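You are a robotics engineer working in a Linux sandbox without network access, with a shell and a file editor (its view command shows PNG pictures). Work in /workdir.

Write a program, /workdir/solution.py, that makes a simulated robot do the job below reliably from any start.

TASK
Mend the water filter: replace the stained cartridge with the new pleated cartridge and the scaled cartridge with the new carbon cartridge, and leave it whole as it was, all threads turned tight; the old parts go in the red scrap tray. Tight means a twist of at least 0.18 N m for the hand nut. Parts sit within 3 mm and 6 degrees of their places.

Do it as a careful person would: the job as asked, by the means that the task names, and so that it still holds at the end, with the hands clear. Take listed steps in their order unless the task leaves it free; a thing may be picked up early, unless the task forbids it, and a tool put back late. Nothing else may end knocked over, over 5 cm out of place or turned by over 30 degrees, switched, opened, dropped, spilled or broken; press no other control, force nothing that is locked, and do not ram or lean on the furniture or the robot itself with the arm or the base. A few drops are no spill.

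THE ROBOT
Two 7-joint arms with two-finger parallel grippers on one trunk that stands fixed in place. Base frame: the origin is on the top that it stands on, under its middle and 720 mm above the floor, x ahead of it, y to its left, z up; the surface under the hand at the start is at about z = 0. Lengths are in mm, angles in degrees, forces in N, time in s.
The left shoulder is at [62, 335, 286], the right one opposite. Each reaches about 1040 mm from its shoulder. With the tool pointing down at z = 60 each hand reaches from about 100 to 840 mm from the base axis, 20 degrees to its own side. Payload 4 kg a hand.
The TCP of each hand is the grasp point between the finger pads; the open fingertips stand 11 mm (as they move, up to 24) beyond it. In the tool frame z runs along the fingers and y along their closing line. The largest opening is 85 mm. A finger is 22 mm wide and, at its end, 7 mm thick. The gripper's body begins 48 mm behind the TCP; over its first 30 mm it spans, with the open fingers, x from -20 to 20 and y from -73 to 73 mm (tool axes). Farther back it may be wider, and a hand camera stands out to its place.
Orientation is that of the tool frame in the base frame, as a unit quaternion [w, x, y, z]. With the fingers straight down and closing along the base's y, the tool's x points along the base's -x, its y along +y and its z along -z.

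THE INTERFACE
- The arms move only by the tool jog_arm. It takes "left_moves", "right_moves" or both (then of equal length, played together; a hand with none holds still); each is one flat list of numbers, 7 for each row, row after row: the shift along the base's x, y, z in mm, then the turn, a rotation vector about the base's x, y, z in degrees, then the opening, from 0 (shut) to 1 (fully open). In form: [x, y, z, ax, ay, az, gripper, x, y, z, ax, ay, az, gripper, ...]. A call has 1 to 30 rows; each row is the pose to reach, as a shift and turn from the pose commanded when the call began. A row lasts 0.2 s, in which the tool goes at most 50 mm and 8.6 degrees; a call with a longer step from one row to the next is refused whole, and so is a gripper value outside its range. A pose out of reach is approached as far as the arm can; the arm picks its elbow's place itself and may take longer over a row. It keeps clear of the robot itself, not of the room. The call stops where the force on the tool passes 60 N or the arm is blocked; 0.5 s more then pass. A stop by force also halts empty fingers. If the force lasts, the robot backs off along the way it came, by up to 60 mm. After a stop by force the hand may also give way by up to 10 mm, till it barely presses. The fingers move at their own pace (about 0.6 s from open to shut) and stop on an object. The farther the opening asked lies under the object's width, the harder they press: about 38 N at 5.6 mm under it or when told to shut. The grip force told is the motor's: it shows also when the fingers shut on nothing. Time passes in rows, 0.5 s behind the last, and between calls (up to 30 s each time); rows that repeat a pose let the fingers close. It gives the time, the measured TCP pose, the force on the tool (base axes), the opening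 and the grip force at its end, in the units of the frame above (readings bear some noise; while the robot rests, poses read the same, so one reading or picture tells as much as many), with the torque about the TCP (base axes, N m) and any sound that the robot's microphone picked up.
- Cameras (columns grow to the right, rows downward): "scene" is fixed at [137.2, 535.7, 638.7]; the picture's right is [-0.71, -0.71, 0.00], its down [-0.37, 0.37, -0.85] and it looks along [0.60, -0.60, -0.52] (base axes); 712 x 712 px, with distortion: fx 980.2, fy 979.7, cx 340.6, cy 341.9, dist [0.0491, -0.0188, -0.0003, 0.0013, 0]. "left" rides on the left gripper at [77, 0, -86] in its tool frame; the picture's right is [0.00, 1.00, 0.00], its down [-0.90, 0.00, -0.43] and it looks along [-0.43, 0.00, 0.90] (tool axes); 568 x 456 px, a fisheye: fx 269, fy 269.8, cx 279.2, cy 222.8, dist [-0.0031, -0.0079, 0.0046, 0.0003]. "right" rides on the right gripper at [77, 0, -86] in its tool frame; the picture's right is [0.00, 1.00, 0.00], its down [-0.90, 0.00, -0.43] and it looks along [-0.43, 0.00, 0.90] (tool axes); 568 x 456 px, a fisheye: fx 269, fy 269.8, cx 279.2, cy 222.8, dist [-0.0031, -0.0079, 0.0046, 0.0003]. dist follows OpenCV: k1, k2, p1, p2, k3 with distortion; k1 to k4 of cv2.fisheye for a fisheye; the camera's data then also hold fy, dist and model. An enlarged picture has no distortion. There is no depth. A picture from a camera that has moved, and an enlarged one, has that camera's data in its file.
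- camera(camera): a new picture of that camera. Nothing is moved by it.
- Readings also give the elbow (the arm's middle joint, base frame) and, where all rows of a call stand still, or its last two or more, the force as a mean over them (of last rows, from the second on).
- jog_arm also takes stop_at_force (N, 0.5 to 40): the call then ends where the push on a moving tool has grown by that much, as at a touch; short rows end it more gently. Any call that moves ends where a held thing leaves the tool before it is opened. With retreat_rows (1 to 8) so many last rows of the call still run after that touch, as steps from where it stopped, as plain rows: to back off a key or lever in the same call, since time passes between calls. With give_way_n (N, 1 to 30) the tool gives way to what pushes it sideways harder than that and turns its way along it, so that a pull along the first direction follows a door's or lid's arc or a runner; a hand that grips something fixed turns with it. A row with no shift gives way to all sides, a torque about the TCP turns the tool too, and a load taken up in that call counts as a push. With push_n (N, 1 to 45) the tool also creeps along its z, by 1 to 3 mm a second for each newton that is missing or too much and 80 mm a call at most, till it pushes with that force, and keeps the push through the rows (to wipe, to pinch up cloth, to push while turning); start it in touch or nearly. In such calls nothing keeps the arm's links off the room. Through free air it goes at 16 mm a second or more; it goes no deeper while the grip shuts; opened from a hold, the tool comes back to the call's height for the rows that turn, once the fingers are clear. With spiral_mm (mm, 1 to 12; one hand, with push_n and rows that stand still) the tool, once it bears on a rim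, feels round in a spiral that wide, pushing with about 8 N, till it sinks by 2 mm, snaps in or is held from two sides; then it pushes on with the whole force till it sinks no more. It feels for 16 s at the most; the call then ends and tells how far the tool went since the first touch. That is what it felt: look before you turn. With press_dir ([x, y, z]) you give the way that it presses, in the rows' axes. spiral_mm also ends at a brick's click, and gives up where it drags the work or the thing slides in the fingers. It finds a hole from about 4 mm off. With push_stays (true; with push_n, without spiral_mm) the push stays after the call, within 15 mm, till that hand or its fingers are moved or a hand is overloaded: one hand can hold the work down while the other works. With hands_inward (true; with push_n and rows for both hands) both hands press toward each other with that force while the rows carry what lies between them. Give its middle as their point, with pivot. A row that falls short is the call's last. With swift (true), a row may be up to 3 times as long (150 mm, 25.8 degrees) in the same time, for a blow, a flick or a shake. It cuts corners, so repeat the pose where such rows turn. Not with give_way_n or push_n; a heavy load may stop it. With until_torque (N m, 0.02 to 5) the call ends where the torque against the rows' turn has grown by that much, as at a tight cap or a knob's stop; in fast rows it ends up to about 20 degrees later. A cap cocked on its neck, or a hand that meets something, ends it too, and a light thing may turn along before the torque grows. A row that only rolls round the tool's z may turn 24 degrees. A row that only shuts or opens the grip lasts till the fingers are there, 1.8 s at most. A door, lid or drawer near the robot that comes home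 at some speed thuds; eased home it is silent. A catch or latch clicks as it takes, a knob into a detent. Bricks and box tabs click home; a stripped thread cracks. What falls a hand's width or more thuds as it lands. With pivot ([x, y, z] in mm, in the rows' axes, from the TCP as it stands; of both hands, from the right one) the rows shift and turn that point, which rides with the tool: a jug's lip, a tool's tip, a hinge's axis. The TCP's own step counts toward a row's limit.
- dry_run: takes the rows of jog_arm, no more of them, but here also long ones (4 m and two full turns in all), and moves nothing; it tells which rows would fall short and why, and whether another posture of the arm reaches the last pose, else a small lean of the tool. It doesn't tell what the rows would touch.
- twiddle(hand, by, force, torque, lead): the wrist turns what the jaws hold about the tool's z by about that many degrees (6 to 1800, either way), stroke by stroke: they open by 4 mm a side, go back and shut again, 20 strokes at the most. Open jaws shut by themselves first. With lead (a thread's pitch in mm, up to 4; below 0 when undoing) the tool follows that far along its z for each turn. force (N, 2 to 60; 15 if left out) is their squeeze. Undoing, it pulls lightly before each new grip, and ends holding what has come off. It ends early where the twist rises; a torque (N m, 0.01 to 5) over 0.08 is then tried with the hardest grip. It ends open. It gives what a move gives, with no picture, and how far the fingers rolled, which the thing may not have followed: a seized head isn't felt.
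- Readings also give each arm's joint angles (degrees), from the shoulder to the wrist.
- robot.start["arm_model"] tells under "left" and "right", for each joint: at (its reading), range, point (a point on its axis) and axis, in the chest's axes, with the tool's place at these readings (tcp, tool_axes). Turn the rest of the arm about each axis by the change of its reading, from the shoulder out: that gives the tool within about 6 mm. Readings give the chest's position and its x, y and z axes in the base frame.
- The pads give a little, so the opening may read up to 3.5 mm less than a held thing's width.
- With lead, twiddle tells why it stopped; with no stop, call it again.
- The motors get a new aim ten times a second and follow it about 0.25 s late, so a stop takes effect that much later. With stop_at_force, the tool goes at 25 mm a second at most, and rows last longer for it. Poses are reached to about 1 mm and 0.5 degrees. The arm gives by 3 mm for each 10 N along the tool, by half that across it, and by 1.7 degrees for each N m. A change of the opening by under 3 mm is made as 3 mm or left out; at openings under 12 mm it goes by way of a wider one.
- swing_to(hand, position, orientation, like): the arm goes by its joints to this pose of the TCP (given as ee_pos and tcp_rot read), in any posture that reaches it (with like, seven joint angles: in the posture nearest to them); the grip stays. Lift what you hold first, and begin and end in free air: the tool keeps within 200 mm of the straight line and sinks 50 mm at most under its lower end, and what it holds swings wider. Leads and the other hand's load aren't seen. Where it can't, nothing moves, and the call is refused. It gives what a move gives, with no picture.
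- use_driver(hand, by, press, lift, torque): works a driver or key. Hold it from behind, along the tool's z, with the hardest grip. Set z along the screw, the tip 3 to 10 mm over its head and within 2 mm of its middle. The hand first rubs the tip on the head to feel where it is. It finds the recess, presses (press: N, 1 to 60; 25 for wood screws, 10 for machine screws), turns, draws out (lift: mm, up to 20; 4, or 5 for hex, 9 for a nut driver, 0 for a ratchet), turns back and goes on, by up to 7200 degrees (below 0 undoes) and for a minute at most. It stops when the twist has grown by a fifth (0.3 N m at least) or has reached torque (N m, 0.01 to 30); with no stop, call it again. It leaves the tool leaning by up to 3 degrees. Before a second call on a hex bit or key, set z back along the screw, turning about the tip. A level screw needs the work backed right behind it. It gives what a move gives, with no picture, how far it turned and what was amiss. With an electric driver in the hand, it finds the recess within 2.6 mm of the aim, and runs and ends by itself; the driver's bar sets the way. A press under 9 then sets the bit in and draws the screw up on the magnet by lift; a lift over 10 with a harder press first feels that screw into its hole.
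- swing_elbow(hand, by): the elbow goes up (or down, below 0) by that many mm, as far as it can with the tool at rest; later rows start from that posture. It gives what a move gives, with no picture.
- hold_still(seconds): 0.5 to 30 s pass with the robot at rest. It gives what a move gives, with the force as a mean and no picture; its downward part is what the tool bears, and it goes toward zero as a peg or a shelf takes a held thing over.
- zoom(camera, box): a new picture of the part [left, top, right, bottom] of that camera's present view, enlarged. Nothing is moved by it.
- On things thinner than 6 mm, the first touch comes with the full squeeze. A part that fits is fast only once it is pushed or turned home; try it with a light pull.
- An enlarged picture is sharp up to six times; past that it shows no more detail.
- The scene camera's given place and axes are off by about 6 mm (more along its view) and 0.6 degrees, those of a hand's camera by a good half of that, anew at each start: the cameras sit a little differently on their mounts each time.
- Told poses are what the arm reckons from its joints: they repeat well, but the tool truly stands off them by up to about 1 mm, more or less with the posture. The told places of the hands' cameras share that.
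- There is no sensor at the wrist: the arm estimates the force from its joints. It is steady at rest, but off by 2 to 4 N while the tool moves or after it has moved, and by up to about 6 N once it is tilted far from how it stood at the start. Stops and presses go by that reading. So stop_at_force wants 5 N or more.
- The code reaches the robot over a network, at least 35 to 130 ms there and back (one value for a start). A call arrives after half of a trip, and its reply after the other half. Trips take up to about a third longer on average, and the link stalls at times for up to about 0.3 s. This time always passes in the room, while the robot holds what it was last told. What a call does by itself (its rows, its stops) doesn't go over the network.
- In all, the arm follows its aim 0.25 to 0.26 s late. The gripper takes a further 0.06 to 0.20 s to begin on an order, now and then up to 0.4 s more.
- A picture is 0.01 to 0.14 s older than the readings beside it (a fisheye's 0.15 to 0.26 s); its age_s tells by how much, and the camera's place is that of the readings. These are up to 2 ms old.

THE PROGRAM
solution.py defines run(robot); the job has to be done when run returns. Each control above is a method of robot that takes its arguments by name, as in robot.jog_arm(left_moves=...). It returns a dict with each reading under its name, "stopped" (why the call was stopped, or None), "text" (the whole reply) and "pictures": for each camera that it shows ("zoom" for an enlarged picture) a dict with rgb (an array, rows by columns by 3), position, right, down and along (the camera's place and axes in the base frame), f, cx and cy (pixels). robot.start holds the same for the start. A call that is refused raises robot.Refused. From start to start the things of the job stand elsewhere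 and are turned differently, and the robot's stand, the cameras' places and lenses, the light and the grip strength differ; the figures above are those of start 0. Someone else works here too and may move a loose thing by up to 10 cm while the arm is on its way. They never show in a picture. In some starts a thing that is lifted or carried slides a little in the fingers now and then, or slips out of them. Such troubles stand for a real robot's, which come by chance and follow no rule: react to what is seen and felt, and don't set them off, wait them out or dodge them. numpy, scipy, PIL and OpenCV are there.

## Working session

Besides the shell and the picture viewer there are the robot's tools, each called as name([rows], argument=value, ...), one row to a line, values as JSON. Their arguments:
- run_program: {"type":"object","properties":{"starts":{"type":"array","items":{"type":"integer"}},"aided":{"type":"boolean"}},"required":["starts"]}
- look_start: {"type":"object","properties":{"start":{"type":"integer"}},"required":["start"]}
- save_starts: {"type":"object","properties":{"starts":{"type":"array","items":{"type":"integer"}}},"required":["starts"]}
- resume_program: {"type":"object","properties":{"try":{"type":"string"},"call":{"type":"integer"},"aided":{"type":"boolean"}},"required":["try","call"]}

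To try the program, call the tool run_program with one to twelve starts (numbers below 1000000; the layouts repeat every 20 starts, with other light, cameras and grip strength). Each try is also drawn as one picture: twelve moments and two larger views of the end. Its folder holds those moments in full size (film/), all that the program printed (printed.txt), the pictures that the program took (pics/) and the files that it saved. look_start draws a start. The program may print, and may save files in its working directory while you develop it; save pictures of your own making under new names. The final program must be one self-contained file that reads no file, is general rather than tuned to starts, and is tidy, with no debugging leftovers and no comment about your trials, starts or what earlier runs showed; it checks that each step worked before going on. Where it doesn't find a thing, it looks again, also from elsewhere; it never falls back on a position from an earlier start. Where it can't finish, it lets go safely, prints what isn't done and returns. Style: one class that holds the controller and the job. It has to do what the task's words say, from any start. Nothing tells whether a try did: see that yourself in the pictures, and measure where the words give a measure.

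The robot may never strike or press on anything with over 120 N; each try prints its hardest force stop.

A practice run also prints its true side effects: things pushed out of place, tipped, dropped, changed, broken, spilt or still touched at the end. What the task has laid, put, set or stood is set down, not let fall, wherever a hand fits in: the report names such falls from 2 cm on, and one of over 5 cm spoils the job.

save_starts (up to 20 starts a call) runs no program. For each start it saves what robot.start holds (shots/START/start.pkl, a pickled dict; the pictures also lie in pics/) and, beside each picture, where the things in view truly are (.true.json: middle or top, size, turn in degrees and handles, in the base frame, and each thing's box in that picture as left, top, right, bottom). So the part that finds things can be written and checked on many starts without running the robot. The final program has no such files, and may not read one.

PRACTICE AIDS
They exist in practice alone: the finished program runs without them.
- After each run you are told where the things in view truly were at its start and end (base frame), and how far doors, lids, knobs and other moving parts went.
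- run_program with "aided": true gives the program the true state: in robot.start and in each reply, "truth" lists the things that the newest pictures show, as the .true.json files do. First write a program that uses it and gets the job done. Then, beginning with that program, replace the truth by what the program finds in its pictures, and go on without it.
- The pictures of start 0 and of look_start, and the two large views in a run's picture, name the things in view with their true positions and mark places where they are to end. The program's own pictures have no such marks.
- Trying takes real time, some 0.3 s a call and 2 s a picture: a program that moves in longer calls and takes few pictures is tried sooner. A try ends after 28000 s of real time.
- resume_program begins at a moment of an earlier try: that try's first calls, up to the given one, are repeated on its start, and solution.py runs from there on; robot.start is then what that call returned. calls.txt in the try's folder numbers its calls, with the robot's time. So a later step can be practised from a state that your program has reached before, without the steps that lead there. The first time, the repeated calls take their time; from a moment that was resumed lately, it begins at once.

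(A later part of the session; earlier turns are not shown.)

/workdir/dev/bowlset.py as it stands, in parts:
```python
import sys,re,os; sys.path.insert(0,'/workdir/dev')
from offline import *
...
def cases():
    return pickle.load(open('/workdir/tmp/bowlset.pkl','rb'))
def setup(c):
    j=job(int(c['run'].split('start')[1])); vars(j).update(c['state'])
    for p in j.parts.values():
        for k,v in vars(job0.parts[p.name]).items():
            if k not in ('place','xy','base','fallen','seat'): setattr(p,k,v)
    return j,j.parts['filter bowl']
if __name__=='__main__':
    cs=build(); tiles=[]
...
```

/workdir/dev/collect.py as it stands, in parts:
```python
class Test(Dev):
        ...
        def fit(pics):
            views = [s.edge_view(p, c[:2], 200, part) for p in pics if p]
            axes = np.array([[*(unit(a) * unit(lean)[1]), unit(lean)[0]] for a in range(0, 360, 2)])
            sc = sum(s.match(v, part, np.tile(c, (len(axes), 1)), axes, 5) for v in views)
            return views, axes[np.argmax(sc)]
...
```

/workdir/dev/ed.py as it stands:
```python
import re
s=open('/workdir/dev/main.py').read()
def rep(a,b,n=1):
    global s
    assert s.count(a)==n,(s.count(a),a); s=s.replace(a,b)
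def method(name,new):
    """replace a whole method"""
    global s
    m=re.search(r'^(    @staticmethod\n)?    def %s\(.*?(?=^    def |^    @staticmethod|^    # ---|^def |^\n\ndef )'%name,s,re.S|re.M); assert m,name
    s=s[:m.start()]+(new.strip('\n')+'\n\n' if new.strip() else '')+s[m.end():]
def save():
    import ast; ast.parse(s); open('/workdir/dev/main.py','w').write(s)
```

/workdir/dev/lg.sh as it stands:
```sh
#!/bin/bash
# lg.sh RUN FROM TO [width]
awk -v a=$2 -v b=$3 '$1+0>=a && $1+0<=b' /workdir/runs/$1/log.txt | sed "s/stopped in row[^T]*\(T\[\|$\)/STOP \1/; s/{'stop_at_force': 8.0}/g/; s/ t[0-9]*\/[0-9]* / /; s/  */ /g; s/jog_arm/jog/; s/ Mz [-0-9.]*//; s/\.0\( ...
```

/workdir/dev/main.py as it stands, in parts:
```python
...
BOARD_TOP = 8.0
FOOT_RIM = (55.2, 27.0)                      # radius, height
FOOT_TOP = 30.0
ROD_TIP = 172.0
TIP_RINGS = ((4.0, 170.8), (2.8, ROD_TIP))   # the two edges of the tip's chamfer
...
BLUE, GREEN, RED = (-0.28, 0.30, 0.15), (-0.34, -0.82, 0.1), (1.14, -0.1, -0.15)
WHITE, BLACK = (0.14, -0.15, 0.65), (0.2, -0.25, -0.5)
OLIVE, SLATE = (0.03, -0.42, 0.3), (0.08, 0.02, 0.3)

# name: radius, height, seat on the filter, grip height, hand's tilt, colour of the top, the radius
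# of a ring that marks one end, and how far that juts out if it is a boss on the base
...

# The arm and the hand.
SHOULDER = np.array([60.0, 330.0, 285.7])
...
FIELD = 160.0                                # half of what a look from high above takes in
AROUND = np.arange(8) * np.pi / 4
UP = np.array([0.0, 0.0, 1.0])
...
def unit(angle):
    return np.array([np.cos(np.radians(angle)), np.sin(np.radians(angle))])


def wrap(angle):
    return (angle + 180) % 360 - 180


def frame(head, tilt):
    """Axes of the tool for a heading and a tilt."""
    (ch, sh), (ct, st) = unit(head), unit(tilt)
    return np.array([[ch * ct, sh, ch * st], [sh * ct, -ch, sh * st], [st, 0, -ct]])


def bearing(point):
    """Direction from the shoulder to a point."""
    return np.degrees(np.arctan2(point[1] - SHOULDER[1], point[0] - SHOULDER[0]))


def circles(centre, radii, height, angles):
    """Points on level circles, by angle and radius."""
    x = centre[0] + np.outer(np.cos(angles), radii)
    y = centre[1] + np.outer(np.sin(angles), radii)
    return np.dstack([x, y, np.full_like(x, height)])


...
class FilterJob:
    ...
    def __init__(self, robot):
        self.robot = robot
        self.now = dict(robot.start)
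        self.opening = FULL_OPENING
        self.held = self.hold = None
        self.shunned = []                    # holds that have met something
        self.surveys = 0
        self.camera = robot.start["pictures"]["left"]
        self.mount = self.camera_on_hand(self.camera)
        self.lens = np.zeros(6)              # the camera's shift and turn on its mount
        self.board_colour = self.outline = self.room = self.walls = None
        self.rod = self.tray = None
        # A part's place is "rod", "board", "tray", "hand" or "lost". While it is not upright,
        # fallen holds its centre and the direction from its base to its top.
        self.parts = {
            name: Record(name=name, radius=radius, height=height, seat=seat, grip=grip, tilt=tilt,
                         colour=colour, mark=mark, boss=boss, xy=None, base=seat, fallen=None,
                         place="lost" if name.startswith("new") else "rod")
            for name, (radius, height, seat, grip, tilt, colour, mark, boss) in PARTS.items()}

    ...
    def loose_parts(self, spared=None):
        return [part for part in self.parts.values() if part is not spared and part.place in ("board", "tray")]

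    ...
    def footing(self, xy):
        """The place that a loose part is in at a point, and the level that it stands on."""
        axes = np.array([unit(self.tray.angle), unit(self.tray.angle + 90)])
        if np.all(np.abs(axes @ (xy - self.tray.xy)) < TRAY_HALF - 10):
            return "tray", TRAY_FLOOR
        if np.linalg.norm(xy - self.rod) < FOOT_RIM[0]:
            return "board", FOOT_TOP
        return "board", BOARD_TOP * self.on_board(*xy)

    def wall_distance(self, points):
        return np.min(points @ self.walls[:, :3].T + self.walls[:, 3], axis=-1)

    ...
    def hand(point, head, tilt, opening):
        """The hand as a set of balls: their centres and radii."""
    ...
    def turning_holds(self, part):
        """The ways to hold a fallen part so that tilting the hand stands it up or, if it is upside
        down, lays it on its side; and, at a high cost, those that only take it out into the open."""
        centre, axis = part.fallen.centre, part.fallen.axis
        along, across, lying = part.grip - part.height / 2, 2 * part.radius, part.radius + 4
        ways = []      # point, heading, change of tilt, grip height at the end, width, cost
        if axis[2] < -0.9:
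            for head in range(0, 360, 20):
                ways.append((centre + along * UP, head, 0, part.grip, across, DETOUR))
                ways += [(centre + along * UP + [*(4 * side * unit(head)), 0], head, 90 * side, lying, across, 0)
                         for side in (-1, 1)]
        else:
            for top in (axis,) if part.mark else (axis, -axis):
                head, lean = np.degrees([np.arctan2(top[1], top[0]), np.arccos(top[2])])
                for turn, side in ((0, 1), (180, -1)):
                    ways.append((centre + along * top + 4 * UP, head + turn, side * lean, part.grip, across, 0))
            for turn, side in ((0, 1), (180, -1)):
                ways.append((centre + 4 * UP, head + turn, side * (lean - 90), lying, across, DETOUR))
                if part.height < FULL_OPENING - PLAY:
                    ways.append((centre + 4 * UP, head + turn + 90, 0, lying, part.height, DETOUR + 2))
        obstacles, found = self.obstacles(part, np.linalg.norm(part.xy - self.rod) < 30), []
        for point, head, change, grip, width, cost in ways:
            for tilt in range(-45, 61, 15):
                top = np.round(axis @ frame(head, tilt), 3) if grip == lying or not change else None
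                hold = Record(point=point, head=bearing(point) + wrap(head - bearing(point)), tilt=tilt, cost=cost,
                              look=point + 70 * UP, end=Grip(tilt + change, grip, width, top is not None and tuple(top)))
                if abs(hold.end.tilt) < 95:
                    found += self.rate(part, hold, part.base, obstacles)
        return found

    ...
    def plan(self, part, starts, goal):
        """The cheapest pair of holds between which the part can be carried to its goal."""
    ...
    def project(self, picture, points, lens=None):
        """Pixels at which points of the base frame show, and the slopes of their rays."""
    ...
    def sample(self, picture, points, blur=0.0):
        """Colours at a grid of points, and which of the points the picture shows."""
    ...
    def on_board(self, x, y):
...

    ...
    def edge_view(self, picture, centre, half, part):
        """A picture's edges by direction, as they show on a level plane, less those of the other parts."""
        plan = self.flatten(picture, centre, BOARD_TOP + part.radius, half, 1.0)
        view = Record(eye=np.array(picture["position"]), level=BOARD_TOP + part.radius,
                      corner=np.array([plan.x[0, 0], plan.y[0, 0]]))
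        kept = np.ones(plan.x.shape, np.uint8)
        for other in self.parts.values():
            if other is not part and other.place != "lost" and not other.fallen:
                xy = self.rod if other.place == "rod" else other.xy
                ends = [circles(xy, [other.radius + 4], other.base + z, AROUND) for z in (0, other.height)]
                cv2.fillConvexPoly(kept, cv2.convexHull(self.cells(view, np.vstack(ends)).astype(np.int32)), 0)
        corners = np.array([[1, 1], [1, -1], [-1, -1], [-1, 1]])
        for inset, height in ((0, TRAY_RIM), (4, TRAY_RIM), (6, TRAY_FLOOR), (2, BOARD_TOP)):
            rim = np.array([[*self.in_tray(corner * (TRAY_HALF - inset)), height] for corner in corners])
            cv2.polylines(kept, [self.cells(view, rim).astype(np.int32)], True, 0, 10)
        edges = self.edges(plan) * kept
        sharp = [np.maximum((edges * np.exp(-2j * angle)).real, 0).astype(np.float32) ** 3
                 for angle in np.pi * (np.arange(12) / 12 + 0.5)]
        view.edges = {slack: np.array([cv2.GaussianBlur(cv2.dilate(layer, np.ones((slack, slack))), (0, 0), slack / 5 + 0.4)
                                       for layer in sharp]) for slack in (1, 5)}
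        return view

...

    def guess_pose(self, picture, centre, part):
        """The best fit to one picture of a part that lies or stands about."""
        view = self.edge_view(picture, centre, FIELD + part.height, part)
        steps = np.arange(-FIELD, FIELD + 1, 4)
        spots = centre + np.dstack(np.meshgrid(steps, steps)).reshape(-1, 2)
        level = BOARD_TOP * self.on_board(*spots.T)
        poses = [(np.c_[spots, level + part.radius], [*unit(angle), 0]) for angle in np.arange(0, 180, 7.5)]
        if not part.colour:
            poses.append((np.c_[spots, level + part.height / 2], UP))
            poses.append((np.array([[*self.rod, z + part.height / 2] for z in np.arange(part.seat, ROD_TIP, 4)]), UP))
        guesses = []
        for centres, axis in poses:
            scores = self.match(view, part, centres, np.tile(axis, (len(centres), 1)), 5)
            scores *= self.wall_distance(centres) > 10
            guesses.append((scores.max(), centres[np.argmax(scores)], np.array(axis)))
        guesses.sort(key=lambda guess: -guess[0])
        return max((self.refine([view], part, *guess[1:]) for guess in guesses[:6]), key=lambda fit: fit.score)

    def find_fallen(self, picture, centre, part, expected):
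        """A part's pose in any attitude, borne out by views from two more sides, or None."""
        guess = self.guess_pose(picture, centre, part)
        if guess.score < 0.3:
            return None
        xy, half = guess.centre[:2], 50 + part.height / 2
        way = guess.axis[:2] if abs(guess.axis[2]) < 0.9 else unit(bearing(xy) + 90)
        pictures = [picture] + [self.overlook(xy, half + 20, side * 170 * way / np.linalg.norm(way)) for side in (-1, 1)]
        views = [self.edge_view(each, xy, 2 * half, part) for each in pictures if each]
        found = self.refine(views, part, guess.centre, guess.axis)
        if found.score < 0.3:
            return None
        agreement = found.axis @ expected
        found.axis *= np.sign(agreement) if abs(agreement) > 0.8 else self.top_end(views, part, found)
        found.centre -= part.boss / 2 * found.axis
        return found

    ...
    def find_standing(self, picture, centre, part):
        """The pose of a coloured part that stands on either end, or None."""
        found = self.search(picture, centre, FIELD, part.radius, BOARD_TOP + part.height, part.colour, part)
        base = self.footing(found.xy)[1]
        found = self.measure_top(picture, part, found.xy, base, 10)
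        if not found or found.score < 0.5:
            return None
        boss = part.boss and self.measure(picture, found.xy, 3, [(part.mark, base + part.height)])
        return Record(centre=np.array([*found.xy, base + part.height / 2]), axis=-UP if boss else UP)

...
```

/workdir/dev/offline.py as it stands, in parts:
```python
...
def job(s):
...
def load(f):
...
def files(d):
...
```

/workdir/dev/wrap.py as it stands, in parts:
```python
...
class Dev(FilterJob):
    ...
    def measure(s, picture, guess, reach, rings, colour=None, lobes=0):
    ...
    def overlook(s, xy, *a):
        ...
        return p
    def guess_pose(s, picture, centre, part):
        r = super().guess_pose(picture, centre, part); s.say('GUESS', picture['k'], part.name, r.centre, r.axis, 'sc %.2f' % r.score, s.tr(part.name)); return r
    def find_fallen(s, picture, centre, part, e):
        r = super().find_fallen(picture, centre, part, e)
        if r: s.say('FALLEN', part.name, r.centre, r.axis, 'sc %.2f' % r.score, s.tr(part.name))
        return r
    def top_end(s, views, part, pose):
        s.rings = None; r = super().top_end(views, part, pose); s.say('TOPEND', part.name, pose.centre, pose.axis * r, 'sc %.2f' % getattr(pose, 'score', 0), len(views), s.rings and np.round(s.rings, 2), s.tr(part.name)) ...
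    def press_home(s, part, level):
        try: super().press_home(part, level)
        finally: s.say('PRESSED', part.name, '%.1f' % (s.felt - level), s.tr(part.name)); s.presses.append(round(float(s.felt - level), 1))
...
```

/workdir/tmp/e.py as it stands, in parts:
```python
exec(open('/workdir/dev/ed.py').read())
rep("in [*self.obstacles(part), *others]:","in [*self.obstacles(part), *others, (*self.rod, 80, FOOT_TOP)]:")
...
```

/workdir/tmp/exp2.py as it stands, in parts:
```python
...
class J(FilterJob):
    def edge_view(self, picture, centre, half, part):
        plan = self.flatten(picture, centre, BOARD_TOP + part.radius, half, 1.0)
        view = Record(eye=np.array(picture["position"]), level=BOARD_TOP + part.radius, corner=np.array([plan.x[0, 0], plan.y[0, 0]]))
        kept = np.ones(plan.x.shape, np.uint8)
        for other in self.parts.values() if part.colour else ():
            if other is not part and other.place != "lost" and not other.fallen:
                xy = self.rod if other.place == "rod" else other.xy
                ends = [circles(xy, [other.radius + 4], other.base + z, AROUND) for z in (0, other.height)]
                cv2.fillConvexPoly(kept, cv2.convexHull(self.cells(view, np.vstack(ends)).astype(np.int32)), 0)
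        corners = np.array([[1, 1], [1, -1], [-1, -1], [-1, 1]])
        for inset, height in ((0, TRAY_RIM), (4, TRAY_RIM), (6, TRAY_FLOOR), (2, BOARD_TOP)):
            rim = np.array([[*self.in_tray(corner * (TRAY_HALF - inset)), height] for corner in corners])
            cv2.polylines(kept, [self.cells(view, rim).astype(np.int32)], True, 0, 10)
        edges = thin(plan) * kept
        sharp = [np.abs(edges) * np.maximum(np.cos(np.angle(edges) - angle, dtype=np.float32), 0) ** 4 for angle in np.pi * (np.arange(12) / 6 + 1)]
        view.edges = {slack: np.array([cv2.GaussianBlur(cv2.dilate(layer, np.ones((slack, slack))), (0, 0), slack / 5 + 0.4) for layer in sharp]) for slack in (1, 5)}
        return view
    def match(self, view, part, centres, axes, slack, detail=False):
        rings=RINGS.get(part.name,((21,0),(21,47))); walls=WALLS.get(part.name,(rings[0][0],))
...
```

```bash
cd /workdir && cat > tmp/e1.py <<'EOF'
exec(open('/workdir/dev/ed.py').read())
a=s.index('# name: radius, height, seat on the filter'); b=s.index('# The arm and the hand.')
s=s[:a]+'''# What shows of a part from any side: the radii of its walls, and its rings as (radius, height),
# beginning with the two at the ends of the wall.
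NUT = (17.0,), ((17.0, 5.0), (17.0, 19.5), (8.7, 0.0))
COLLAR = (20.0,), ((20.0, 4.0), (20.0, 15.0), (11.0, 0.0))
BOWL = (27.7, 22.2), ((26.3, 0.0), (25.7, 105.5), (23.0, 109.5), (11.5, 109.0), (11.5, 105.0))
CARTRIDGE = (21.0,), ((21.0, 0.0), (21.0, 47.0))

# name: radius, height, seat on the filter, grip height, hand's tilt, colour of the top, outline
PARTS = {
    "hand nut": (17.7, 19.5, 150.0, 19.0, 0, BLACK, NUT),
    "sealing collar": (20.0, 15.0, 135.0, 20.0, 0, BLUE, COLLAR),
    "filter bowl": (28.0, 109.0, 30.0, 87.0, 40, None, BOWL),
    "scaled cartridge": (21.0, 47.0, 85.0, 35.0, 40, OLIVE, CARTRIDGE),
    "stained cartridge": (21.0, 47.0, 38.0, 35.0, 40, SLATE, CARTRIDGE),
    "new pleated cartridge": (21.0, 47.0, 38.0, 35.0, 40, BLUE, CARTRIDGE),
    "new carbon cartridge": (21.0, 47.0, 85.0, 35.0, 40, GREEN, CARTRIDGE),
}

'''+s[b:]
rep('''                         colour=colour, mark=mark, boss=boss, xy=None, base=seat, fallen=None,
''','''                         colour=colour, walls=walls, rings=rings, xy=None, base=seat, fallen=None,
''')
rep("(radius, height, seat, grip, tilt, colour, mark, boss) in","(radius, height, seat, grip, tilt, colour, (walls, rings)) in")
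rep("for top in (axis,) if part.mark else (axis, -axis):","for top in (axis,) if part.rings[2:] else (axis, -axis):")
method('edges','''
    @staticmethod
    def edges(plan, blur=1.0, crest=0.0):
        """For each cell, how clear an edge is there (up to 1) with twice its normal's angle.
        With crest, a strong edge counts no wider than a faint one."""
        dy, dx = np.gradient(cv2.GaussianBlur(plan.tones, (0, 0), blur), axis=(0, 1))
        xx, yy, xy = (np.sum(a * b, axis=2) * plan.shown for a, b in ((dx, dx), (dy, dy), (dx, dy)))
        energy = xx + yy
        usual = (4 - crest) * np.median(energy[plan.shown]) + crest * cv2.GaussianBlur(energy, (0, 0), 2.5)
        return ((xx - yy + 2j * xy) / (energy + usual + 1e-9)).astype(np.complex64)
''')
rep('''        for other in self.parts.values():
            if other is not part and other.place != "lost" and not other.fallen:''','''        for other in self.parts.values() if part.colour else ():
            if other is not part and other.place != "lost" and not other.fallen:''')
a=s.index('        edges = self.edges(plan) * kept'); b=s.index('        return view\n')
s=s[:a]+'''        edges = self.edges(plan, 0.8, 1.0) * kept
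        layers = [np.abs(edges) * np.maximum(-np.cos(np.angle(edges) - turn * np.pi / 6), 0) ** 4
                  for turn in range(12)]
        view.edges = {slack: np.array([cv2.GaussianBlur(cv2.dilate(layer, np.ones((slack, slack))), (0, 0),
                                                        slack / 5 + 0.4) for layer in layers])
                      for slack in (1, 5)}
'''+s[b:]
method('match','''
    def match(self, view, part, centres, axes, slack):
        """For each pose of a part, how well all the lines of its outline run along edges."""
        sight = view.eye - centres
        along = np.sum(sight * axes, axis=1, keepdims=True)
        toward = sight - along * axes
        apart = np.linalg.norm(toward, axis=1, keepdims=True) + 1e-6
        basis = np.stack([toward / apart, np.cross(axes, toward / apart), axes], axis=1)
        around = np.linspace(-np.pi, np.pi, 17)
        levels = [height - part.height / 2 for _, height in part.rings]
        lines = []      # radius, angles, levels, which of its pieces can be seen
        for (radius, _), level in zip(part.rings, levels):
            seen = ((along - level) * level > 0) | (not part.colour)
            if radius in part.walls:
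                seen = seen | (np.cos(around[1:] - np.pi / 16) > radius / apart)
            lines.append((radius, around, level, seen))
        for radius in part.walls:
            limb = np.arccos(np.minimum(radius / apart, 1))
            lines += [(radius, side * limb, np.linspace(*levels[:2], 17), apart > radius) for side in (-1, 1)]
        edges, support, length = view.edges[slack], 0, 0
        for radius, angles, level, seen in lines:
            local = np.stack(np.broadcast_arrays(radius * np.cos(angles), radius * np.sin(angles), level), axis=-1)
            cells = self.cells(view, centres[:, None] + local @ basis)
            steps, middles = np.diff(cells, axis=1), (cells[:, 1:] + cells[:, :-1]) / 2
            weight = np.hypot(steps[..., 0], steps[..., 1]) * seen
            layer = np.rint(np.arctan2(steps[..., 1], steps[..., 0]) / np.pi * 12).astype(int) % 12
            column, row = np.moveaxis(np.clip(np.rint(middles).astype(int), 0, edges.shape[1] - 1), -1, 0)
            support += np.sqrt(np.sum(edges[layer, row, column] * weight, axis=1) * weight.sum(axis=1))
            length += weight.sum(axis=1)
        return (support / length) ** 2
''')
method('refine','''
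    @staticmethod
    def stature(part, axes):
        """How high the centre of a part is over what it rests on."""
        return part.radius * np.hypot(axes[..., 0], axes[..., 1]) + part.height / 2 * np.abs(axes[..., 2])

    def refine(self, views, part, centre, axis):
        """The pose near a guess at which a part's outline best fits the views."""
        scatter = np.random.default_rng(0)
        for spread in (6, 4, 4, 3, 3, 2, 2, 1, 1, 0.5):
            centres = centre + spread * scatter.normal(size=(400, 3))
            axes = axis + spread * scatter.normal(size=(400, 3)) / max(part.radius, part.height / 2)
            axes /= np.linalg.norm(axes, axis=1, keepdims=True)
            centres[:, 2] = np.maximum(centres[:, 2], self.stature(part, axes) - 4)
            scores = np.mean([self.match(view, part, centres, axes, 5 if spread > 2 else 1) for view in views], axis=0)
            best = np.argsort(-scores)[:10]
            centre, axis = centres[best].mean(axis=0), axes[best].mean(axis=0)
        return Record(centre=centre, axis=axis / np.linalg.norm(axis), score=scores[best].mean())
''')
method('guess_pose','''
    def guess_pose(self, picture, centre, part):
        """The best fit to one picture of a part that lies, leans or stands about."""
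        view = self.edge_view(picture, centre, FIELD + part.height, part)
        steps = np.arange(-FIELD, FIELD + 1, 5)
        spots = centre + np.dstack(np.meshgrid(steps, steps)).reshape(-1, 2)
        level = BOARD_TOP * self.on_board(*spots.T)
        axes = [frame(head, 90)[:, 2] for head in range(0, 180, 10)]
        axes += [frame(head, 130)[:, 2] for head in range(0, 360, 15)]
        poses = [(np.c_[spots, level + self.stature(part, axis)], axis) for axis in axes + [UP] * (not part.colour)]
        if not part.colour:
            poses.append((np.array([[*self.rod, z + part.height / 2] for z in np.arange(part.seat, ROD_TIP, 4)]), UP))
        guesses = []
        for centres, axis in poses:
            scores = self.match(view, part, centres, np.tile(axis, (len(centres), 1)), 5)
            scores *= self.wall_distance(centres) > 10
            guesses.append((scores.max(), centres[np.argmax(scores)], axis))
        guesses.sort(key=lambda guess: -guess[0])
        return max((self.refine([view], part, *guess[1:]) for guess in guesses[:8]), key=lambda fit: fit.score)
''')
method('find_fallen','''
    def find_fallen(self, picture, centre, part, expected):
        """A part's pose in any attitude, borne out by views from two more sides, or None."""
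        guess = self.guess_pose(picture, centre, part)
        if guess.score < FAINT:
            return None
        xy, half = guess.centre[:2], 50 + part.height / 2
        way = guess.axis[:2] if abs(guess.axis[2]) < 0.9 else unit(bearing(xy) + 90)
        pictures = [picture] + [self.overlook(xy, half + 20, side * 200 * way / np.linalg.norm(way)) for side in (-1, 1)]
        views = [self.edge_view(each, xy, 2 * half, part) for each in pictures if each]
        fits = [self.refine(views, part, guess.centre, way * guess.axis) for way in (1, -1)]
        found = max(fits, key=lambda fit: fit.score * (1 + 0.05 * fit.axis @ expected))
        if not part.rings[2:] and found.axis[2] < 0:
            found.axis *= -1
        return found if found.score > FAINT else None
''')
method('top_end','')
rep("boss = part.boss and self.measure(picture, found.xy, 3, [(part.mark, base + part.height)])",
    "boss = part.rings[2:] and self.measure(picture, found.xy, 3, [(part.rings[2][0], base + part.height)])")
rep("AROUND = ","FAINT = 0.13                                 # the poorest match that may still be a part\nAROUND = ")
save()
EOF
python3 tmp/e1.py && python3 - <<'EOF'
s=open('/workdir/dev/wrap.py').read()
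a=s.index('    def top_end('); b=s.index('    def press_home'); s=s[:a]+s[b:]
open('/workdir/dev/wrap.py','w').write(s)
EOF
cat > tmp/det.py <<'EOF'
import sys; sys.path.insert(0,'/workdir/dev')
from bowlset import *
from multiprocessing import Pool
def one(a):
    i,c,v=a; j,p=setup(c); pic=load(v['file']); t0=time.time(); g=j.guess_pose(pic,v['centre'],p); t=time.time()-t0
    off=np.abs(v['centre']-c['centre'][:2]).max(); err=np.linalg.norm(g.centre[:2]-c['centre'][:2]); txt='%d t%d off%.0f err%.0f sc%.2f'%(i,c['tilt'],off,err,g.score)
    if err>25: return txt+' FALSE %s'%g.centre.round()
    vs=[w for w in c['views'] if w['args'] and np.linalg.norm(w['centre']-c['centre'][:2])<40][:2]
    views=[j.edge_view(q,g.centre[:2],209,p) for q in [pic]+[load(w['file']) for w in vs]]
    f=max((j.refine(views,p,g.centre,k*g.axis) for k in (1,-1)),key=lambda f:f.score)
    return txt+' > %.0f %.0f° %.2f'%(np.linalg.norm(f.centre-c['centre']),np.degrees(np.arccos(np.clip(f.axis@c['axis']/np.linalg.norm(c['axis']),-1,1))),f.score)
if __name__=='__main__':
    jobs=[(i,c,v) for i,c in enumerate(cases()) if c['tilt']>30 or i%5==0 for v in c['views'] if not v['args']]
    with Pool(2) as pool: print(' | '.join(pool.map(one,jobs)))
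EOF
export OMP_NUM_THREADS=1; time python3 tmp/det.py
```

```text
0 t0 off1 err0 sc0.38 > 4 2° 0.27 | 1 t90 off68 err1 sc0.36 > 2 0° 0.30 | 3 t90 off317 err362 sc0.24 FALSE [645.  11.  53.] | 3 t90 off0 err2 sc0.34 > 3 1° 0.37 | 5 t100 off84 err13 sc0.21 > 5 1° 0.21 | 5 t100 off0 err114 sc0.23 FALSE [650.  16.  53.] | 6 t90 off9 err3 sc0.23 > 1 2° 0.24 | 8 t94 off127 err2 sc0.30 > 1 5° 0.26 | 8 t94 off0 err2 sc0.32 > 2 1° 0.31 | 10 t95 off99 err1 sc0.29 > 3 1° 0.31 | 12 t90 off96 err2 sc0.29 > 2 1° 0.30 | 13 t90 off6 err3 sc0.32 > 2 1° 0.28 | 15 t0 off0 err1 sc0.37 > 4 1° 0.26 | 16 t90 off104 err6 sc0.31 > 1 0° 0.30 | 17 t90 off6 err1 sc0.33 > 3 172° 0.31 | 18 t180 off4 err2 sc0.29 > 2 1° 0.27 | 19 t90 off31 err2 sc0.31 > 2 2° 0.29 | 20 t180 off3 err2 sc0.29 > 2 1° 0.27 | 22 t90 off67 err4 sc0.25 > 2 0° 0.23 | 24 t105 off45 err88 sc0.22 FALSE [289.  41.  52.] | 25 t0 off4 err2 sc0.32 > 3 0° 0.26 | 26 t90 off179 err233 sc0.21 FALSE [292. -89.  56.] | 26 t90 off0 err2 sc0.25 > 2 1° 0.23 | 28 t91 off194 err215 sc0.20 FALSE [523.  71.  54.] | 28 t91 off0 err1 sc0.29 > 2 2° 0.28 | 29 t90 off0 err1 sc0.31 > 3 0° 0.27 | 30 t0 off4 err2 sc0.35 > 4 0° 0.25 | 32 t90 off80 err3 sc0.23 > 3 1° 0.24 | 34 t90 off41 err4 sc0.25 > 2 2° 0.23 | 35 t0 off4 err2 sc0.35 > 3 1° 0.25 | 37 t90 off52 err1 sc0.32 > 1 1° 0.26 | 40 t90 off75 err3 sc0.27 > 3 1° 0.23 | 41 t90 off73 err2 sc0.25 > 3 0° 0.24 | 42 t180 off4 err4 sc0.27 > 3 1° 0.26 | 43 t91 off30 err2 sc0.25 > 3 1° 0.26 | 44 t180 off6 err3 sc0.28 > 3 1° 0.27 | 45 t0 off1 err1 sc0.33 > 3 1° 0.26 | 46 t105 off56 err4 sc0.25 > 4 1° 0.22 | 48 t180 off154 err270 sc0.21 FALSE [287.  45.  54.] | 48 t180 off0 err3 sc0.20 > 5 177° 0.19 | 50 t90 off79 err5 sc0.22 > 3 1° 0.22 | 53 t90 off60 err1 sc0.25 > 3 2° 0.25 | 54 t90 off35 err1 sc0.27 > 4 5° 0.29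 | 54 t90 off93 err1 sc0.24 > 5 5° 0.31 | 55 t0 off0 err1 sc0.36 > 2 2° 0.25 | 56 t51 off33 err2 sc0.22 > 8 3° 0.22 | 56 t51 off202 err188 sc0.23 FALSE [643.   8.  52.] | 58 t90 off25 err3 sc0.27 > 6 174° 0.27
real	0m52.806s
user	1m42.937s
sys	0m0.927s
```

```bash
cd /workdir && cat > tmp/e2.py <<'EOF'
exec(open('/workdir/dev/ed.py').read())
rep('''        level = BOARD_TOP * self.on_board(*spots.T)
        axes = [frame''','''        for other in [other.xy for other in self.loose_parts(part) if not other.fallen] + [self.rod]:
            spots = spots[np.linalg.norm(spots - other, axis=1) > part.radius + 5]
        level = np.where(np.linalg.norm(spots - self.rod, axis=1) < FOOT_RIM[0], FOOT_TOP,
                         BOARD_TOP * self.on_board(*spots.T))
        axes = [frame''')
save()
EOF
python3 tmp/e2.py; cat > tmp/det2.py <<'EOF'
import sys; sys.path.insert(0,'/workdir/dev')
from bowlset import *
from multiprocessing import Pool
def one(a):
    i,c=a; j,p=setup(c); vs=[w for w in c['views'] if np.linalg.norm(w['centre']-c['centre'][:2])<130][-3:]
    if len(vs)<3: return ''
    pics=[load(w['file']) for w in vs]; wd=j.wall_distance
    j.wall_distance=lambda q: wd(q)*(np.linalg.norm(q[:,:2]-c['centre'][:2],axis=1)>65)
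    g=j.guess_pose(pics[0],vs[0]['centre'],p)
    views=[j.edge_view(q,g.centre[:2],209,p) for q in pics]
    seen=[bool(j.sample(q,g.centre[None,None])[1][0,0]) for q in pics]; views=[v for v,k in zip(views,seen) if k] or views
    f=max((j.refine(views,p,g.centre,k*g.axis) for k in (1,-1)),key=lambda f:f.score)
    return '%d %.2f>%.2f n%d rod%.0f true%.0f z%.0f az%.1f'%(i,g.score,f.score,len(views),np.linalg.norm(f.centre[:2]-j.rod),np.linalg.norm(f.centre-c['centre']),f.centre[2],f.axis[2])
if __name__=='__main__':
    with Pool(2) as pool: print(' | '.join(pool.map(one,[(i,c) for i,c in enumerate(cases()) if c['tilt']>30 or i%5==0])))
EOF
export OMP_NUM_THREADS=1; python3 tmp/det2.py; python3 tmp/det.py | tr '|' '\n' | grep "FALSE\|^ 5 \|^ 24 "
```

```text
0 0.25>0.10 n3 rod324 true131 z28 az0.1 | 1 0.18>0.16 n3 rod194 true80 z30 az0.1 | 3 0.13>0.14 n1 rod501 true153 z38 az-0.1 | 5 0.17>0.13 n3 rod175 true84 z71 az-0.7 | 6 0.16>0.12 n3 rod200 true86 z32 az0.0 | 8 0.22>0.14 n3 rod185 true79 z26 az-0.0 | 10 0.24>0.11 n3 rod329 true127 z29 az0.1 | 12 0.16>0.16 n1 rod202 true178 z42 az0.1 | 13 0.26>0.12 n3 rod330 true107 z28 az0.1 | 15 0.16>0.08 n3 rod152 true77 z53 az-0.2 | 16 0.18>0.08 n3 rod213 true122 z56 az0.8 | 17 0.23>0.16 n3 rod253 true85 z26 az-0.0 | 18 0.17>0.11 n2 rod213 true118 z59 az0.8 | 19 0.20>0.11 n3 rod128 true62 z28 az0.1 | 20 0.17>0.10 n2 rod213 true116 z59 az0.8 | 22 0.19>0.23 n1 rod3 true175 z53 az1.0 | 24 0.18>0.16 n2 rod4 true122 z135 az1.0 | 25 0.15>0.11 n3 rod165 true75 z28 az0.1 | 26 0.18>0.11 n3 rod276 true83 z28 az-0.1 | 28 0.23>0.18 n3 rod199 true81 z32 az-0.1 | 29 0.19>0.09 n3 rod189 true121 z28 az0.1 | 30 0.19>0.09 n3 rod227 true74 z30 az0.1 | 32 0.25>0.26 n1 rod331 true140 z37 az0.2 | 34 0.16>0.12 n3 rod212 true86 z29 az-0.0 | 35 0.20>0.09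 n3 rod191 true127 z28 az0.1 | 37 0.19>0.16 n3 rod187 true77 z32 az0.0 | 40 0.20>0.23 n1 rod2 true154 z54 az1.0 | 41 0.18>0.13 n3 rod184 true65 z29 az-0.1 | 42 0.16>0.08 n3 rod188 true93 z55 az-0.7 | 43 0.19>0.11 n2 rod233 true135 z57 az1.0 | 44 0.16>0.09 n3 rod193 true87 z56 az-0.8 | 45 0.17>0.07 n3 rod257 true119 z59 az0.8 | 46 0.18>0.20 n2 rod4 true127 z140 az-1.0 | 48 0.16>0.12 n2 rod286 true153 z25 az-0.0 | 50 0.13>0.08 n2 rod132 true138 z58 az0.8 | 53 0.20>0.17 n3 rod3 true106 z75 az-1.0 | 54 0.24>0.16 n3 rod314 true122 z31 az0.1 | 55 0.22>0.08 n3 rod310 true117 z30 az0.1 | 56 0.23>0.14 n3 rod245 true78 z27 az0.0 | 
 3 t90 off317 err358 sc0.19 FALSE [641.  14.  72.] 
 5 t100 off84 err13 sc0.21 > 5 1° 0.21 
 5 t100 off0 err2 sc0.22 > 2 0° 0.23 
 24 t105 off45 err2 sc0.21 > 3 3° 0.20 
 26 t90 off179 err297 sc0.12 FALSE [356. -45.  46.] 
 28 t91 off194 err352 sc0.21 FALSE [411. -18.  57.] 
 48 t180 off154 err267 sc0.18 FALSE [286.  42.  74.] 
 56 t51 off202 err185 sc0.20 FALSE [641.  13.  67.] 
```

```bash
cd /workdir && cat > tmp/e3.py <<'EOF'
exec(open('/workdir/dev/ed.py').read())
rep('''        level = np.where(np.linalg.norm(spots - self.rod, axis=1) < FOOT_RIM[0], FOOT_TOP,
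                         BOARD_TOP * self.on_board(*spots.T))
''','')
rep("np.c_[spots, level + self.stature(part, axis)]","np.c_[spots, self.ground(spots) + self.stature(part, axis)]")
rep("self.stature(part, axes) - 4)","self.ground(centres[:, :2]) + self.stature(part, axes) - 6)")
rep('''        if np.linalg.norm(xy - self.rod) < FOOT_RIM[0]:
            return "board", FOOT_TOP
        return "board", BOARD_TOP * self.on_board(*xy)
''','''        return "board", float(self.ground(xy))

    def ground(self, xy):
        """The level of the foot, the board or the table at points."""
        on_foot = np.linalg.norm(xy - self.rod, axis=-1) < FOOT_RIM[0]
        return np.where(on_foot, FOOT_TOP, BOARD_TOP * self.on_board(*xy.T))
''')
rep("support += np.sqrt(np.sum(edges[layer, row, column] * weight, axis=1) * weight.sum(axis=1))","support += np.sum(edges[layer, row, column] * weight, axis=1) ** Q[0] * weight.sum(axis=1) ** (1 - Q[0])")
rep("return (support / length) ** 2","return (support / length) ** (1 / Q[0])")
rep("AROUND = ","Q = [0.5]\nAROUND = ")
save()
EOF
python3 tmp/e3.py; cat > tmp/det3.py <<'EOF'
import sys; sys.path.insert(0,'/workdir/dev')
from bowlset import *
from multiprocessing import Pool
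def one(a):
    i,c,q=a; main.Q[0]=q; j,p=setup(c); vs=[w for w in c['views'] if np.linalg.norm(w['centre']-c['centre'][:2])<130][-3:]
    if len(vs)<3: return [np.nan]*5
    pics=[load(w['file']) for w in vs]; wd=j.wall_distance
    j.wall_distance=lambda q: wd(q)*(np.linalg.norm(q[:,:2]-c['centre'][:2],axis=1)>65)
    g=j.guess_pose(pics[0],vs[0]['centre'],p)
    views=[j.edge_view(q,g.centre[:2],209,p) for q in pics if j.sample(q,g.centre[None,None])[1][0,0]]
    f=max((j.refine(views,p,g.centre,k*g.axis) for k in (1,-1)),key=lambda f:f.score).score if len(views)>1 else np.nan
    views=[j.edge_view(q,c['centre'][:2],209,p) for q in pics]
    t1=j.refine(views[:1],p,c['centre'],c['axis']).score; t3=j.refine(views,p,c['centre'],c['axis']).score; r3=j.refine(views,p,c['centre'],-c['axis']).score
    return g.score,f,t1,t3,r3
if __name__=='__main__':
  for q in (0.5,0.25,0.1):
    with Pool(2) as pool: r=np.array(pool.map(one,[(i,c,q) for i,c in enumerate(cases()) if c['tilt']>30 or i%5==0]))
    r=r[~np.isnan(r[:,0])]; print(q,'single true/false',np.sort(r[:,2]/r[:,0])[:6],'true1',np.sort(r[:,2])[:4],'true3',np.sort(r[:,3])[:6],'false3',np.sort(r[~np.isnan(r[:,1]),1])[-6:],'ends',np.sort(r[:,3]/r[:,4])[:5])
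EOF
export OMP_NUM_THREADS=1; python3 tmp/det3.py
```

```text
0.5 single true/false [0.94 0.99 1.14 1.16 1.21 1.27] true1 [0.19 0.22 0.23 0.23] true3 [0.19 0.19 0.2  0.21 0.22 0.22] false3 [0.16 0.16 0.16 0.16 0.17 0.2 ] ends [0.91 1.01 1.01 1.02 1.02]
0.25 single true/false [1.05 1.11 1.16 1.21 1.25 1.26] true1 [0.18 0.22 0.22 0.22] true3 [0.17 0.18 0.18 0.2  0.21 0.21] false3 [0.15 0.15 0.15 0.15 0.15 0.19] ends [0.91 1.   1.03 1.04 1.04]
0.1 single true/false [1.07 1.16 1.17 1.22 1.23 1.29] true1 [0.17 0.21 0.21 0.21] true3 [0.11 0.18 0.18 0.19 0.2  0.21] false3 [0.14 0.14 0.15 0.15 0.15 0.18] ends [0.9  1.   1.04 1.05 1.05]
```

```bash
cd /workdir && grep -n "Q\[0\]\|^Q \|FAINT" dev/main.py; grep -n "PRESSED\|SEATED" runs/024_start41/log.txt | cut -c1-120; dev/lg.sh 025_start56 20 40 200 | grep -v "^[0-9]* jog" | head -20; grep -n -B8 "RECOVER" runs/025_start56/log.txt | head -12 | cut -c1-170
```

```text
63:FAINT = 0.13                                 # the poorest match that may still be a part
64:Q = [0.5]
793:            support += np.sum(edges[layer, row, column] * weight, axis=1) ** Q[0] * weight.sum(axis=1) ** (1 - Q[0])
795:        return (support / length) ** (1 / Q[0])
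838:        if guess.score < FAINT:
848:        return found if found.score > FAINT else None
251:199 SEATED new pleated cartridge 37.5 T[640.0, 15.0] z[38.0, 85.0] tilt0 yaw-12.0
266:211 PRESSED new pleated cartridge 0.4 T[641.0, 14.0] z[38.0, 85.0] tilt0 yaw-12.0
295:234 SEATED new carbon cartridge 85.0 T[641.0, 15.0] z[85.0, 132.0] tilt0 yaw-125.0
313:249 PRESSED new carbon cartridge 0.5 T[641.0, 15.0] z[85.0, 132.0] tilt0 yaw-125.0
338:269 SEATED filter bowl 31.0 T[641.0, 15.0] z[30.0, 139.0] tilt0 yaw176.0
355:283 PRESSED filter bowl 1.1 T[641.0, 15.0] z[30.0, 139.0] tilt0 yaw176.0
379:302 SEATED sealing collar 138.9 T[640.0, 15.0] z[139.0, 154.0] tilt1 yaw168.0
397:317 PRESSED sealing collar 4.7 T[641.0, 15.0] z[135.0, 156.0] tilt7 yaw167.0
450:360 SEATED sealing collar 135.9 T[641.0, 15.0] z[135.0, 151.0] tilt1 yaw167.0
466:373 PRESSED sealing collar 0.6 T[641.0, 15.0] z[135.0, 150.0] tilt0 yaw166.0
511:408 SEATED hand nut 157.5 T[641.0, 15.0] z[157.0, 177.0] tilt0 yaw-146.0
529:423 PRESSED hand nut 1.1 T[641.0, 15.0] z[157.0, 177.0] tilt0 yaw-146.0
639:525 PRESSED hand nut 0.7 T[641.0, 15.0] z[150.0, 169.0] tilt0 yaw154.0
21 MEASURE [55.2 27. ] guess [290. 36.8] xy [290.47 39.63] r 57.03 sup 0.97 sc 0.92
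21 MEASURE [ 4. 170.8] guess [290.5 39.6] xy [290.34 40.09] r 4.26 sup 0.74 sc 0.45
21 ROD [290.34 40.09] T[285, 40] z[8, 172] tilt0 yaw-90.0
23 MEASURE [55.2 27. ] guess [290.3 40.1] xy [283.98 34.97] r 57.21 sup 0.98 sc 0.85
23 MEASURE [ 4. 170.8] guess [284. 35.] xy [284.6 35.29] r 3.95 sup 0.41 sc 0.46
23 ROD [284.6 35.29] T[285, 40] z[8, 172] tilt0 yaw-90.0
26 MEASURE [55.2 27. ] guess [284.6 35.3] xy [284.78 45. ] r 57.20 sup 0.98 sc 0.87
26 MEASURE [ 4. 170.8] guess [284.8 45. ] xy [284.03 44.53] r 3.92 sup 0.40 sc 0.45
26 ROD [284.03 44.53] T[285, 40] z[8, 172] tilt0 yaw-90.0
28 MEASURE [55.2 27. ] guess [284. 44.5] xy [290.43 39.35] r 57.20 sup 0.99 sc 0.90
28 MEASURE [ 4. 170.8] guess [290.4 39.3] xy [289.83 39.43] r 3.91 sup 0.38 sc 0.50
28 ROD [289.83 39.43] T[285, 40] z[8, 172] tilt0 yaw-90.0
30 MEASURE [55.2 27. ] guess [289.8 39.4] xy [289.67 40.37] r 57.31 sup 0.80 sc 0.61
30 MEASURE [ 4. 170.8] guess [289.7 40.4] xy [287.68 42.41] r 3.93 sup 0.35 sc 0.36
30 ROD [287.68 42.41] T[285, 40] z[8, 172] tilt0 yaw-90.0
30 LENS [ 3.43 -0.56 6.49 -0.24 0.05 0.08] [285.32 39.74]
30 ===== ('hand nut', 'board')
33 swing_to [275.5 108.6 270.2] h-82 t-0.2 F [-0.6, 0.6, 1.1] op 51.2 J [ 46 2 1 110 0 68 36] 
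35 MEASURE [55.2 27. ] guess [285.3 39.7] xy [285.15 39.95] r 55.93 sup 0.99 sc 0.96
35 MEASURE [ 4. 170.8] guess [285.1 39.9] xy [285.65 39.57] r 4.14 sup 0.82 sc 0.46
25-12    jog_arm  t35/32 [264.2   5.1 215.1] h-1 t0.0 F [0.5, -1.3, 0.4] Mz -0.04 op 85.3 J [ 59  15   2 105  -1  60 -56]   
26-13    jog_arm  t37/34 [236.6 -16.8 214.7] h47 t-0.0 F [1.2, -0.2, -0.1] Mz -0.03 op 85.3 J [  70   16    9  104   -3   60 -107]   
27-14 MEASURE [55.2 27. ] guess [283.7  34.4] xy [284.66  45.29] r 57.20 sup 0.98 sc 0.86
28-14 MEASURE [  4.  170.8] guess [284.7  45.3] xy [283.96  44.83] r 3.90 sup 0.39 sc 0.45
29-14 ROD [283.96  44.83] T[285.0, 40.0] z[8.0, 172.0] tilt0 yaw-90.0
30-15    jog_arm  t41/37 [240.3 100.4 215.5] h-52 t0.2 F [0.4, -0.1, 0.8] Mz 0.06 op 85.3 J [ 50   4  -2 119   0  56   0]   
31-16 MEASURE [55.2 27. ] guess [284.   44.8] xy [290.42  39.64] r 57.20 sup 0.99 sc 0.88
32-16 MEASURE [  4.  170.8] guess [290.4  39.6] None
33:16 RECOVER
--
198-156    jog_arm {'stop_at_force': 8.0} t464/576 [ 210.6 -160.7   95.3] h-148 t40.3 F [-0.9, 1.3, 0.5] Mz 0.45 op 72.8 J [ 46  46  -6  95 -45  55 129]   
199-157    jog_arm  t465/577 [ 211.2 -160.5   95.1] h-148 t39.7 F [-0.4, 1.2, 0.1] Mz 0.35 op 72.8 J [ 46  46  -6  94 -44  55 129]   
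```

```bash
cd /workdir && dev/lg.sh 025_start50 200 216 210 | grep -v MEASURE; dev/lg.sh 025_start55 123 130 200; dev/lg.sh 025_start45 264 271 260; grep -h "refused" runs/025_start50/calls.txt | head -3 | cut -c1-400
```

```text
202 swing_to [172. -97.2 299.7] h-145 t9.7 F [-1.7, 2.2, -0.5] op 85.2 J [ 69 17 0 87 -10 74 80] 
204 swing_to [ 28.4 -154.2 300. ] h-175 t-19.9 F [1.8, 0.1, 0.2] op 85.2 J [103 29 -4 71 20 88 66] 
206 swing_to [ 167.2 -141.8 299.9] h4 t-20.1 F [0.1, 0.4, -0.2] op 85.2 J [ 66 29 2 72 -20 87 -66] 
207 ===== ('filter bowl', 'board')
208 jog [ 167.1 -141.9 299.9] h5 t-20.1 F [-0.1, 0.5, -0.2] op 72.4 J [ 66 28 2 72 -20 87 -67] 
209 swing_to [ 167.1 -141.9 299.9] h5 t-20.1 F [-0.1, 0.5, -0.2] op 72.4 J [ 66 28 2 72 -20 87 -67] 
210 swing_to [333.3 -20.3 340.4] h-52 t44.8 F [0.8, 0.6, -0.4] op 72.4 J [ 54 -9 2 124 0 20 0] 
211 swing_to [333.3 -20.3 340.4] h-52 t44.8 F [0.8, 0.6, -0.4] op 72.4 J [ 54 -9 2 124 0 20 0] 
211 RECOVER
212 swing_to [273.7 129.8 300.3] h-82 t9.9 F [-1, 1.1, 0.9] op 72.4 J [ 36 -7 0 114 -8 66 50] 
213 SEARCH 35 55.2 [284.73 40.77] sc 0.83
214 jog [273.7 129.8 300.2] h-82 t9.9 F [-1.1, 1, 0.9] op 72.4 J [ 36 -7 0 113 -8 66 50] 
215 swing_to [273.7 129.8 300.2] h-82 t9.9 F [-1.1, 1, 0.9] op 72.4 J [ 36 -7 0 113 -8 66 50] 
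216 swing_to [332.7 -21.4 339.4] h-52 t44.8 F [0, 2.1, -1.1] op 72.4 J [ 51 -8 -1 124 -2 19 2] 
123 jog [ 226.2 -218.9 270.4] h-133 t40.1 F [2, 0.5, 0.2] op 72.4 J [ 47 32 -9 84 -40 63 97] 
124 swing_to [ 246.8 -130.9 299.6] h-103 t10.0 F [1.2, 1.4, 2] op 72.4 J [64 20 0 82 -7 70 41] 
127 swing_to [ 246.8 -130.9 299.6] h-103 t10.0 F [1.2, 1.4, 2] op 72.4 J [64 20 0 82 -7 70 41] taken 
128 swing_to [331.8 -22.2 340.1] h-52 t45.1 F [-0.3, 2.9, 1.9] op 72.4 J [ 55 -9 2 125 1 19 0] 
129 swing_to [331.8 -22.2 340.1] h-52 t45.1 F [-0.3, 2.9, 1.9] op 72.4 J [ 55 -9 2 125 1 19 0] 
130 swing_to [ 293.7 -198. 299.9] h17 t-20.0 F [1.1, -0.7, 0.1] op 72.4 J [ 56 43 0 47 -20 96 -74] 
264 jog [ -0.8 -98.2 300. ] h-150 t-19.9 F [1.7, 1.5, -3.1] op 72.4 J [106 28 -3 73 14 94 41] 
265 swing_to [ 38.1 -88.9 270.2] h-132 t-30.0 F [2, -0.6, -2.2] op 72.4 J [104 36 2 69 13 102 29] 
266 jog g [ 38.2 -88.5 101.8] h-132 t-30.0 F [0.8, 0, -0.3] op 72.4 J [102 47 -1 82 15 79 22] 
267 jog [ 38. -90. 92.1] h-132 t-30.1 F [1, -1.1, -1.2] op 72.4 J [103 48 -1 82 15 77 21] 
268 jog [ 38.8 -89.9 92.2] h-132 t-30.2 F [0.7, -0.4, -2] op 72.4 J [102 48 -1 82 15 78 22] 
269 jog [ 38.2 -89. 92.1] h-132 t-30.1 F [1.6, -0.8, -1.6] op 72.4 J [102 48 -1 82 15 78 22] 
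270 jog g [ 38. -88.7 48.4] h-132 t-30.2 F [1.8, -0.7, -2] op 72.4 J [102 52 -3 83 17 73 19] left hand out of reach, approached as far as the arm can: row 6 (row 6: the arm would meet the robot's body; short by 9.0 mm and 0.0 degrees) 
270 RECOVER
271 jog [ 38.1 -89.2 271.1] h-132 t-29.9 F [2.9, -0.4, -1.2] op 72.4 J [101 36 -4 69 16 102 26] 
```

```bash
cd /workdir && python3 - <<'EOF'
import sys; sys.path.insert(0,'/workdir/dev')
from offline import *
tiles=[]; allsup={}
for d in sorted(glob.glob('runs/025_start*'))+sorted(glob.glob('runs/024_start*')):
    L=pickle.load(open(d+'/log.pkl','rb')); fs=files(d)
    tips=[r for r in L if r['kind']=='measure' and r['rings'][0][0]==4.0]
    print(d[5:],np.array([r['result']['support'] if r['result'] else 0 for r in tips[:14]]),tips[-1]['lens'])
    if d.endswith('56'):
        j=job(56)
        for r in tips[1:4]+tips[9:12]:
            pic=load(fs[r['k']-1]); j.lens=r['lens']; xy=r['result']['xy'] if r['result'] else r['guess']
            px=j.project(pic,[*xy,171])[0]; t=cv2.getRectSubPix(pic['rgb'][...,::-1].copy(),(80,80),tuple(float(x) for x in px)); t=cv2.resize(t,None,fx=3,fy=3,interpolation=cv2.INTER_CUBIC)
            for rad,h in TIP_RINGS:
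                for q in j.project(pic,circles(xy,[rad],h,np.arange(16)*np.pi/8))[0].reshape(-1,2): cv2.circle(t,tuple(int(v) for v in (q-px+40)*3),1,(0,0,255),-1)
            tiles.append(t)
cv2.imwrite('tmp/m.png',np.hstack(tiles))
EOF
```

```text
025_start40 [0.85 0.86 0.87 0.83 0.63 0.87 0.85 1.  ] [ 1.5  -2.27 -0.22 -0.13 -0.16  0.21]
025_start42 [0.83 0.83 0.9  0.84 0.61 0.86 0.85 0.91] [ 0.03  1.84 -7.62  0.48  0.26 -0.49]
025_start44 [0.82 0.87 0.91 0.9  0.57 0.86 0.87 0.86] [-4.18  1.63 -3.26  0.05  0.14  0.16]
025_start45 [0.84 0.8  0.85 0.81 0.62 0.84 0.95 0.97] [-0.05  0.76  4.09 -0.14 -0.04 -0.13]
025_start46 [0.86 0.85 0.86 0.89 0.58 0.82 0.92 0.99] [-3.72  1.65  0.46 -0.18 -0.16  0.11]
025_start47 [0.8  0.82 0.84 0.82 0.62 0.84 0.88 0.97] [ 3.41 -0.77  4.46  0.15 -0.11 -0.14]
025_start48 [0.86 0.86 0.82 0.85 0.57 0.81 1.   0.85] [ 1.98  3.32  0.35 -0.15 -0.01  0.26]
025_start49 [0.79 0.84 0.83 0.84 0.6  0.83 1.   0.9 ] [ 0.34  2.44 -1.25  0.08  0.07  0.14]
025_start50 [0.78 0.84 0.87 0.84 0.62 0.85 0.86 0.98] [ 2.84 -1.45  0.41  0.11  0.16 -0.14]
025_start51 [0.82 0.82 0.8  0.83 0.64 0.8  0.95 0.99] [-1.46 -0.19  5.15  0.2  -0.15 -0.02]
025_start55 [0.82 0.88 0.89 0.86 0.59 0.9  0.85 0.98] [ 0.42 -1.73 -3.15 -0.31  0.07 -0.17]
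025_start56 [0.7  0.38 0.39 0.   0.74 0.41 0.4  0.38 0.35 0.82 0.94 1.  ] [ 3.43 -0.56  6.49 -0.24  0.05  0.08]
024_start41 [0.87 0.82 0.85 0.84 0.62 0.85 0.87 1.   0.99 1.   0.93 0.91 0.93 1.  ] [ 2.93  1.16 -0.95 -0.44 -0.11  0.06]
024_start43 [0.78 0.77 0.8  0.78 0.65 0.8  1.   0.97] [ 0.16  0.79  4.45  0.05 -0.18 -0.41]
```

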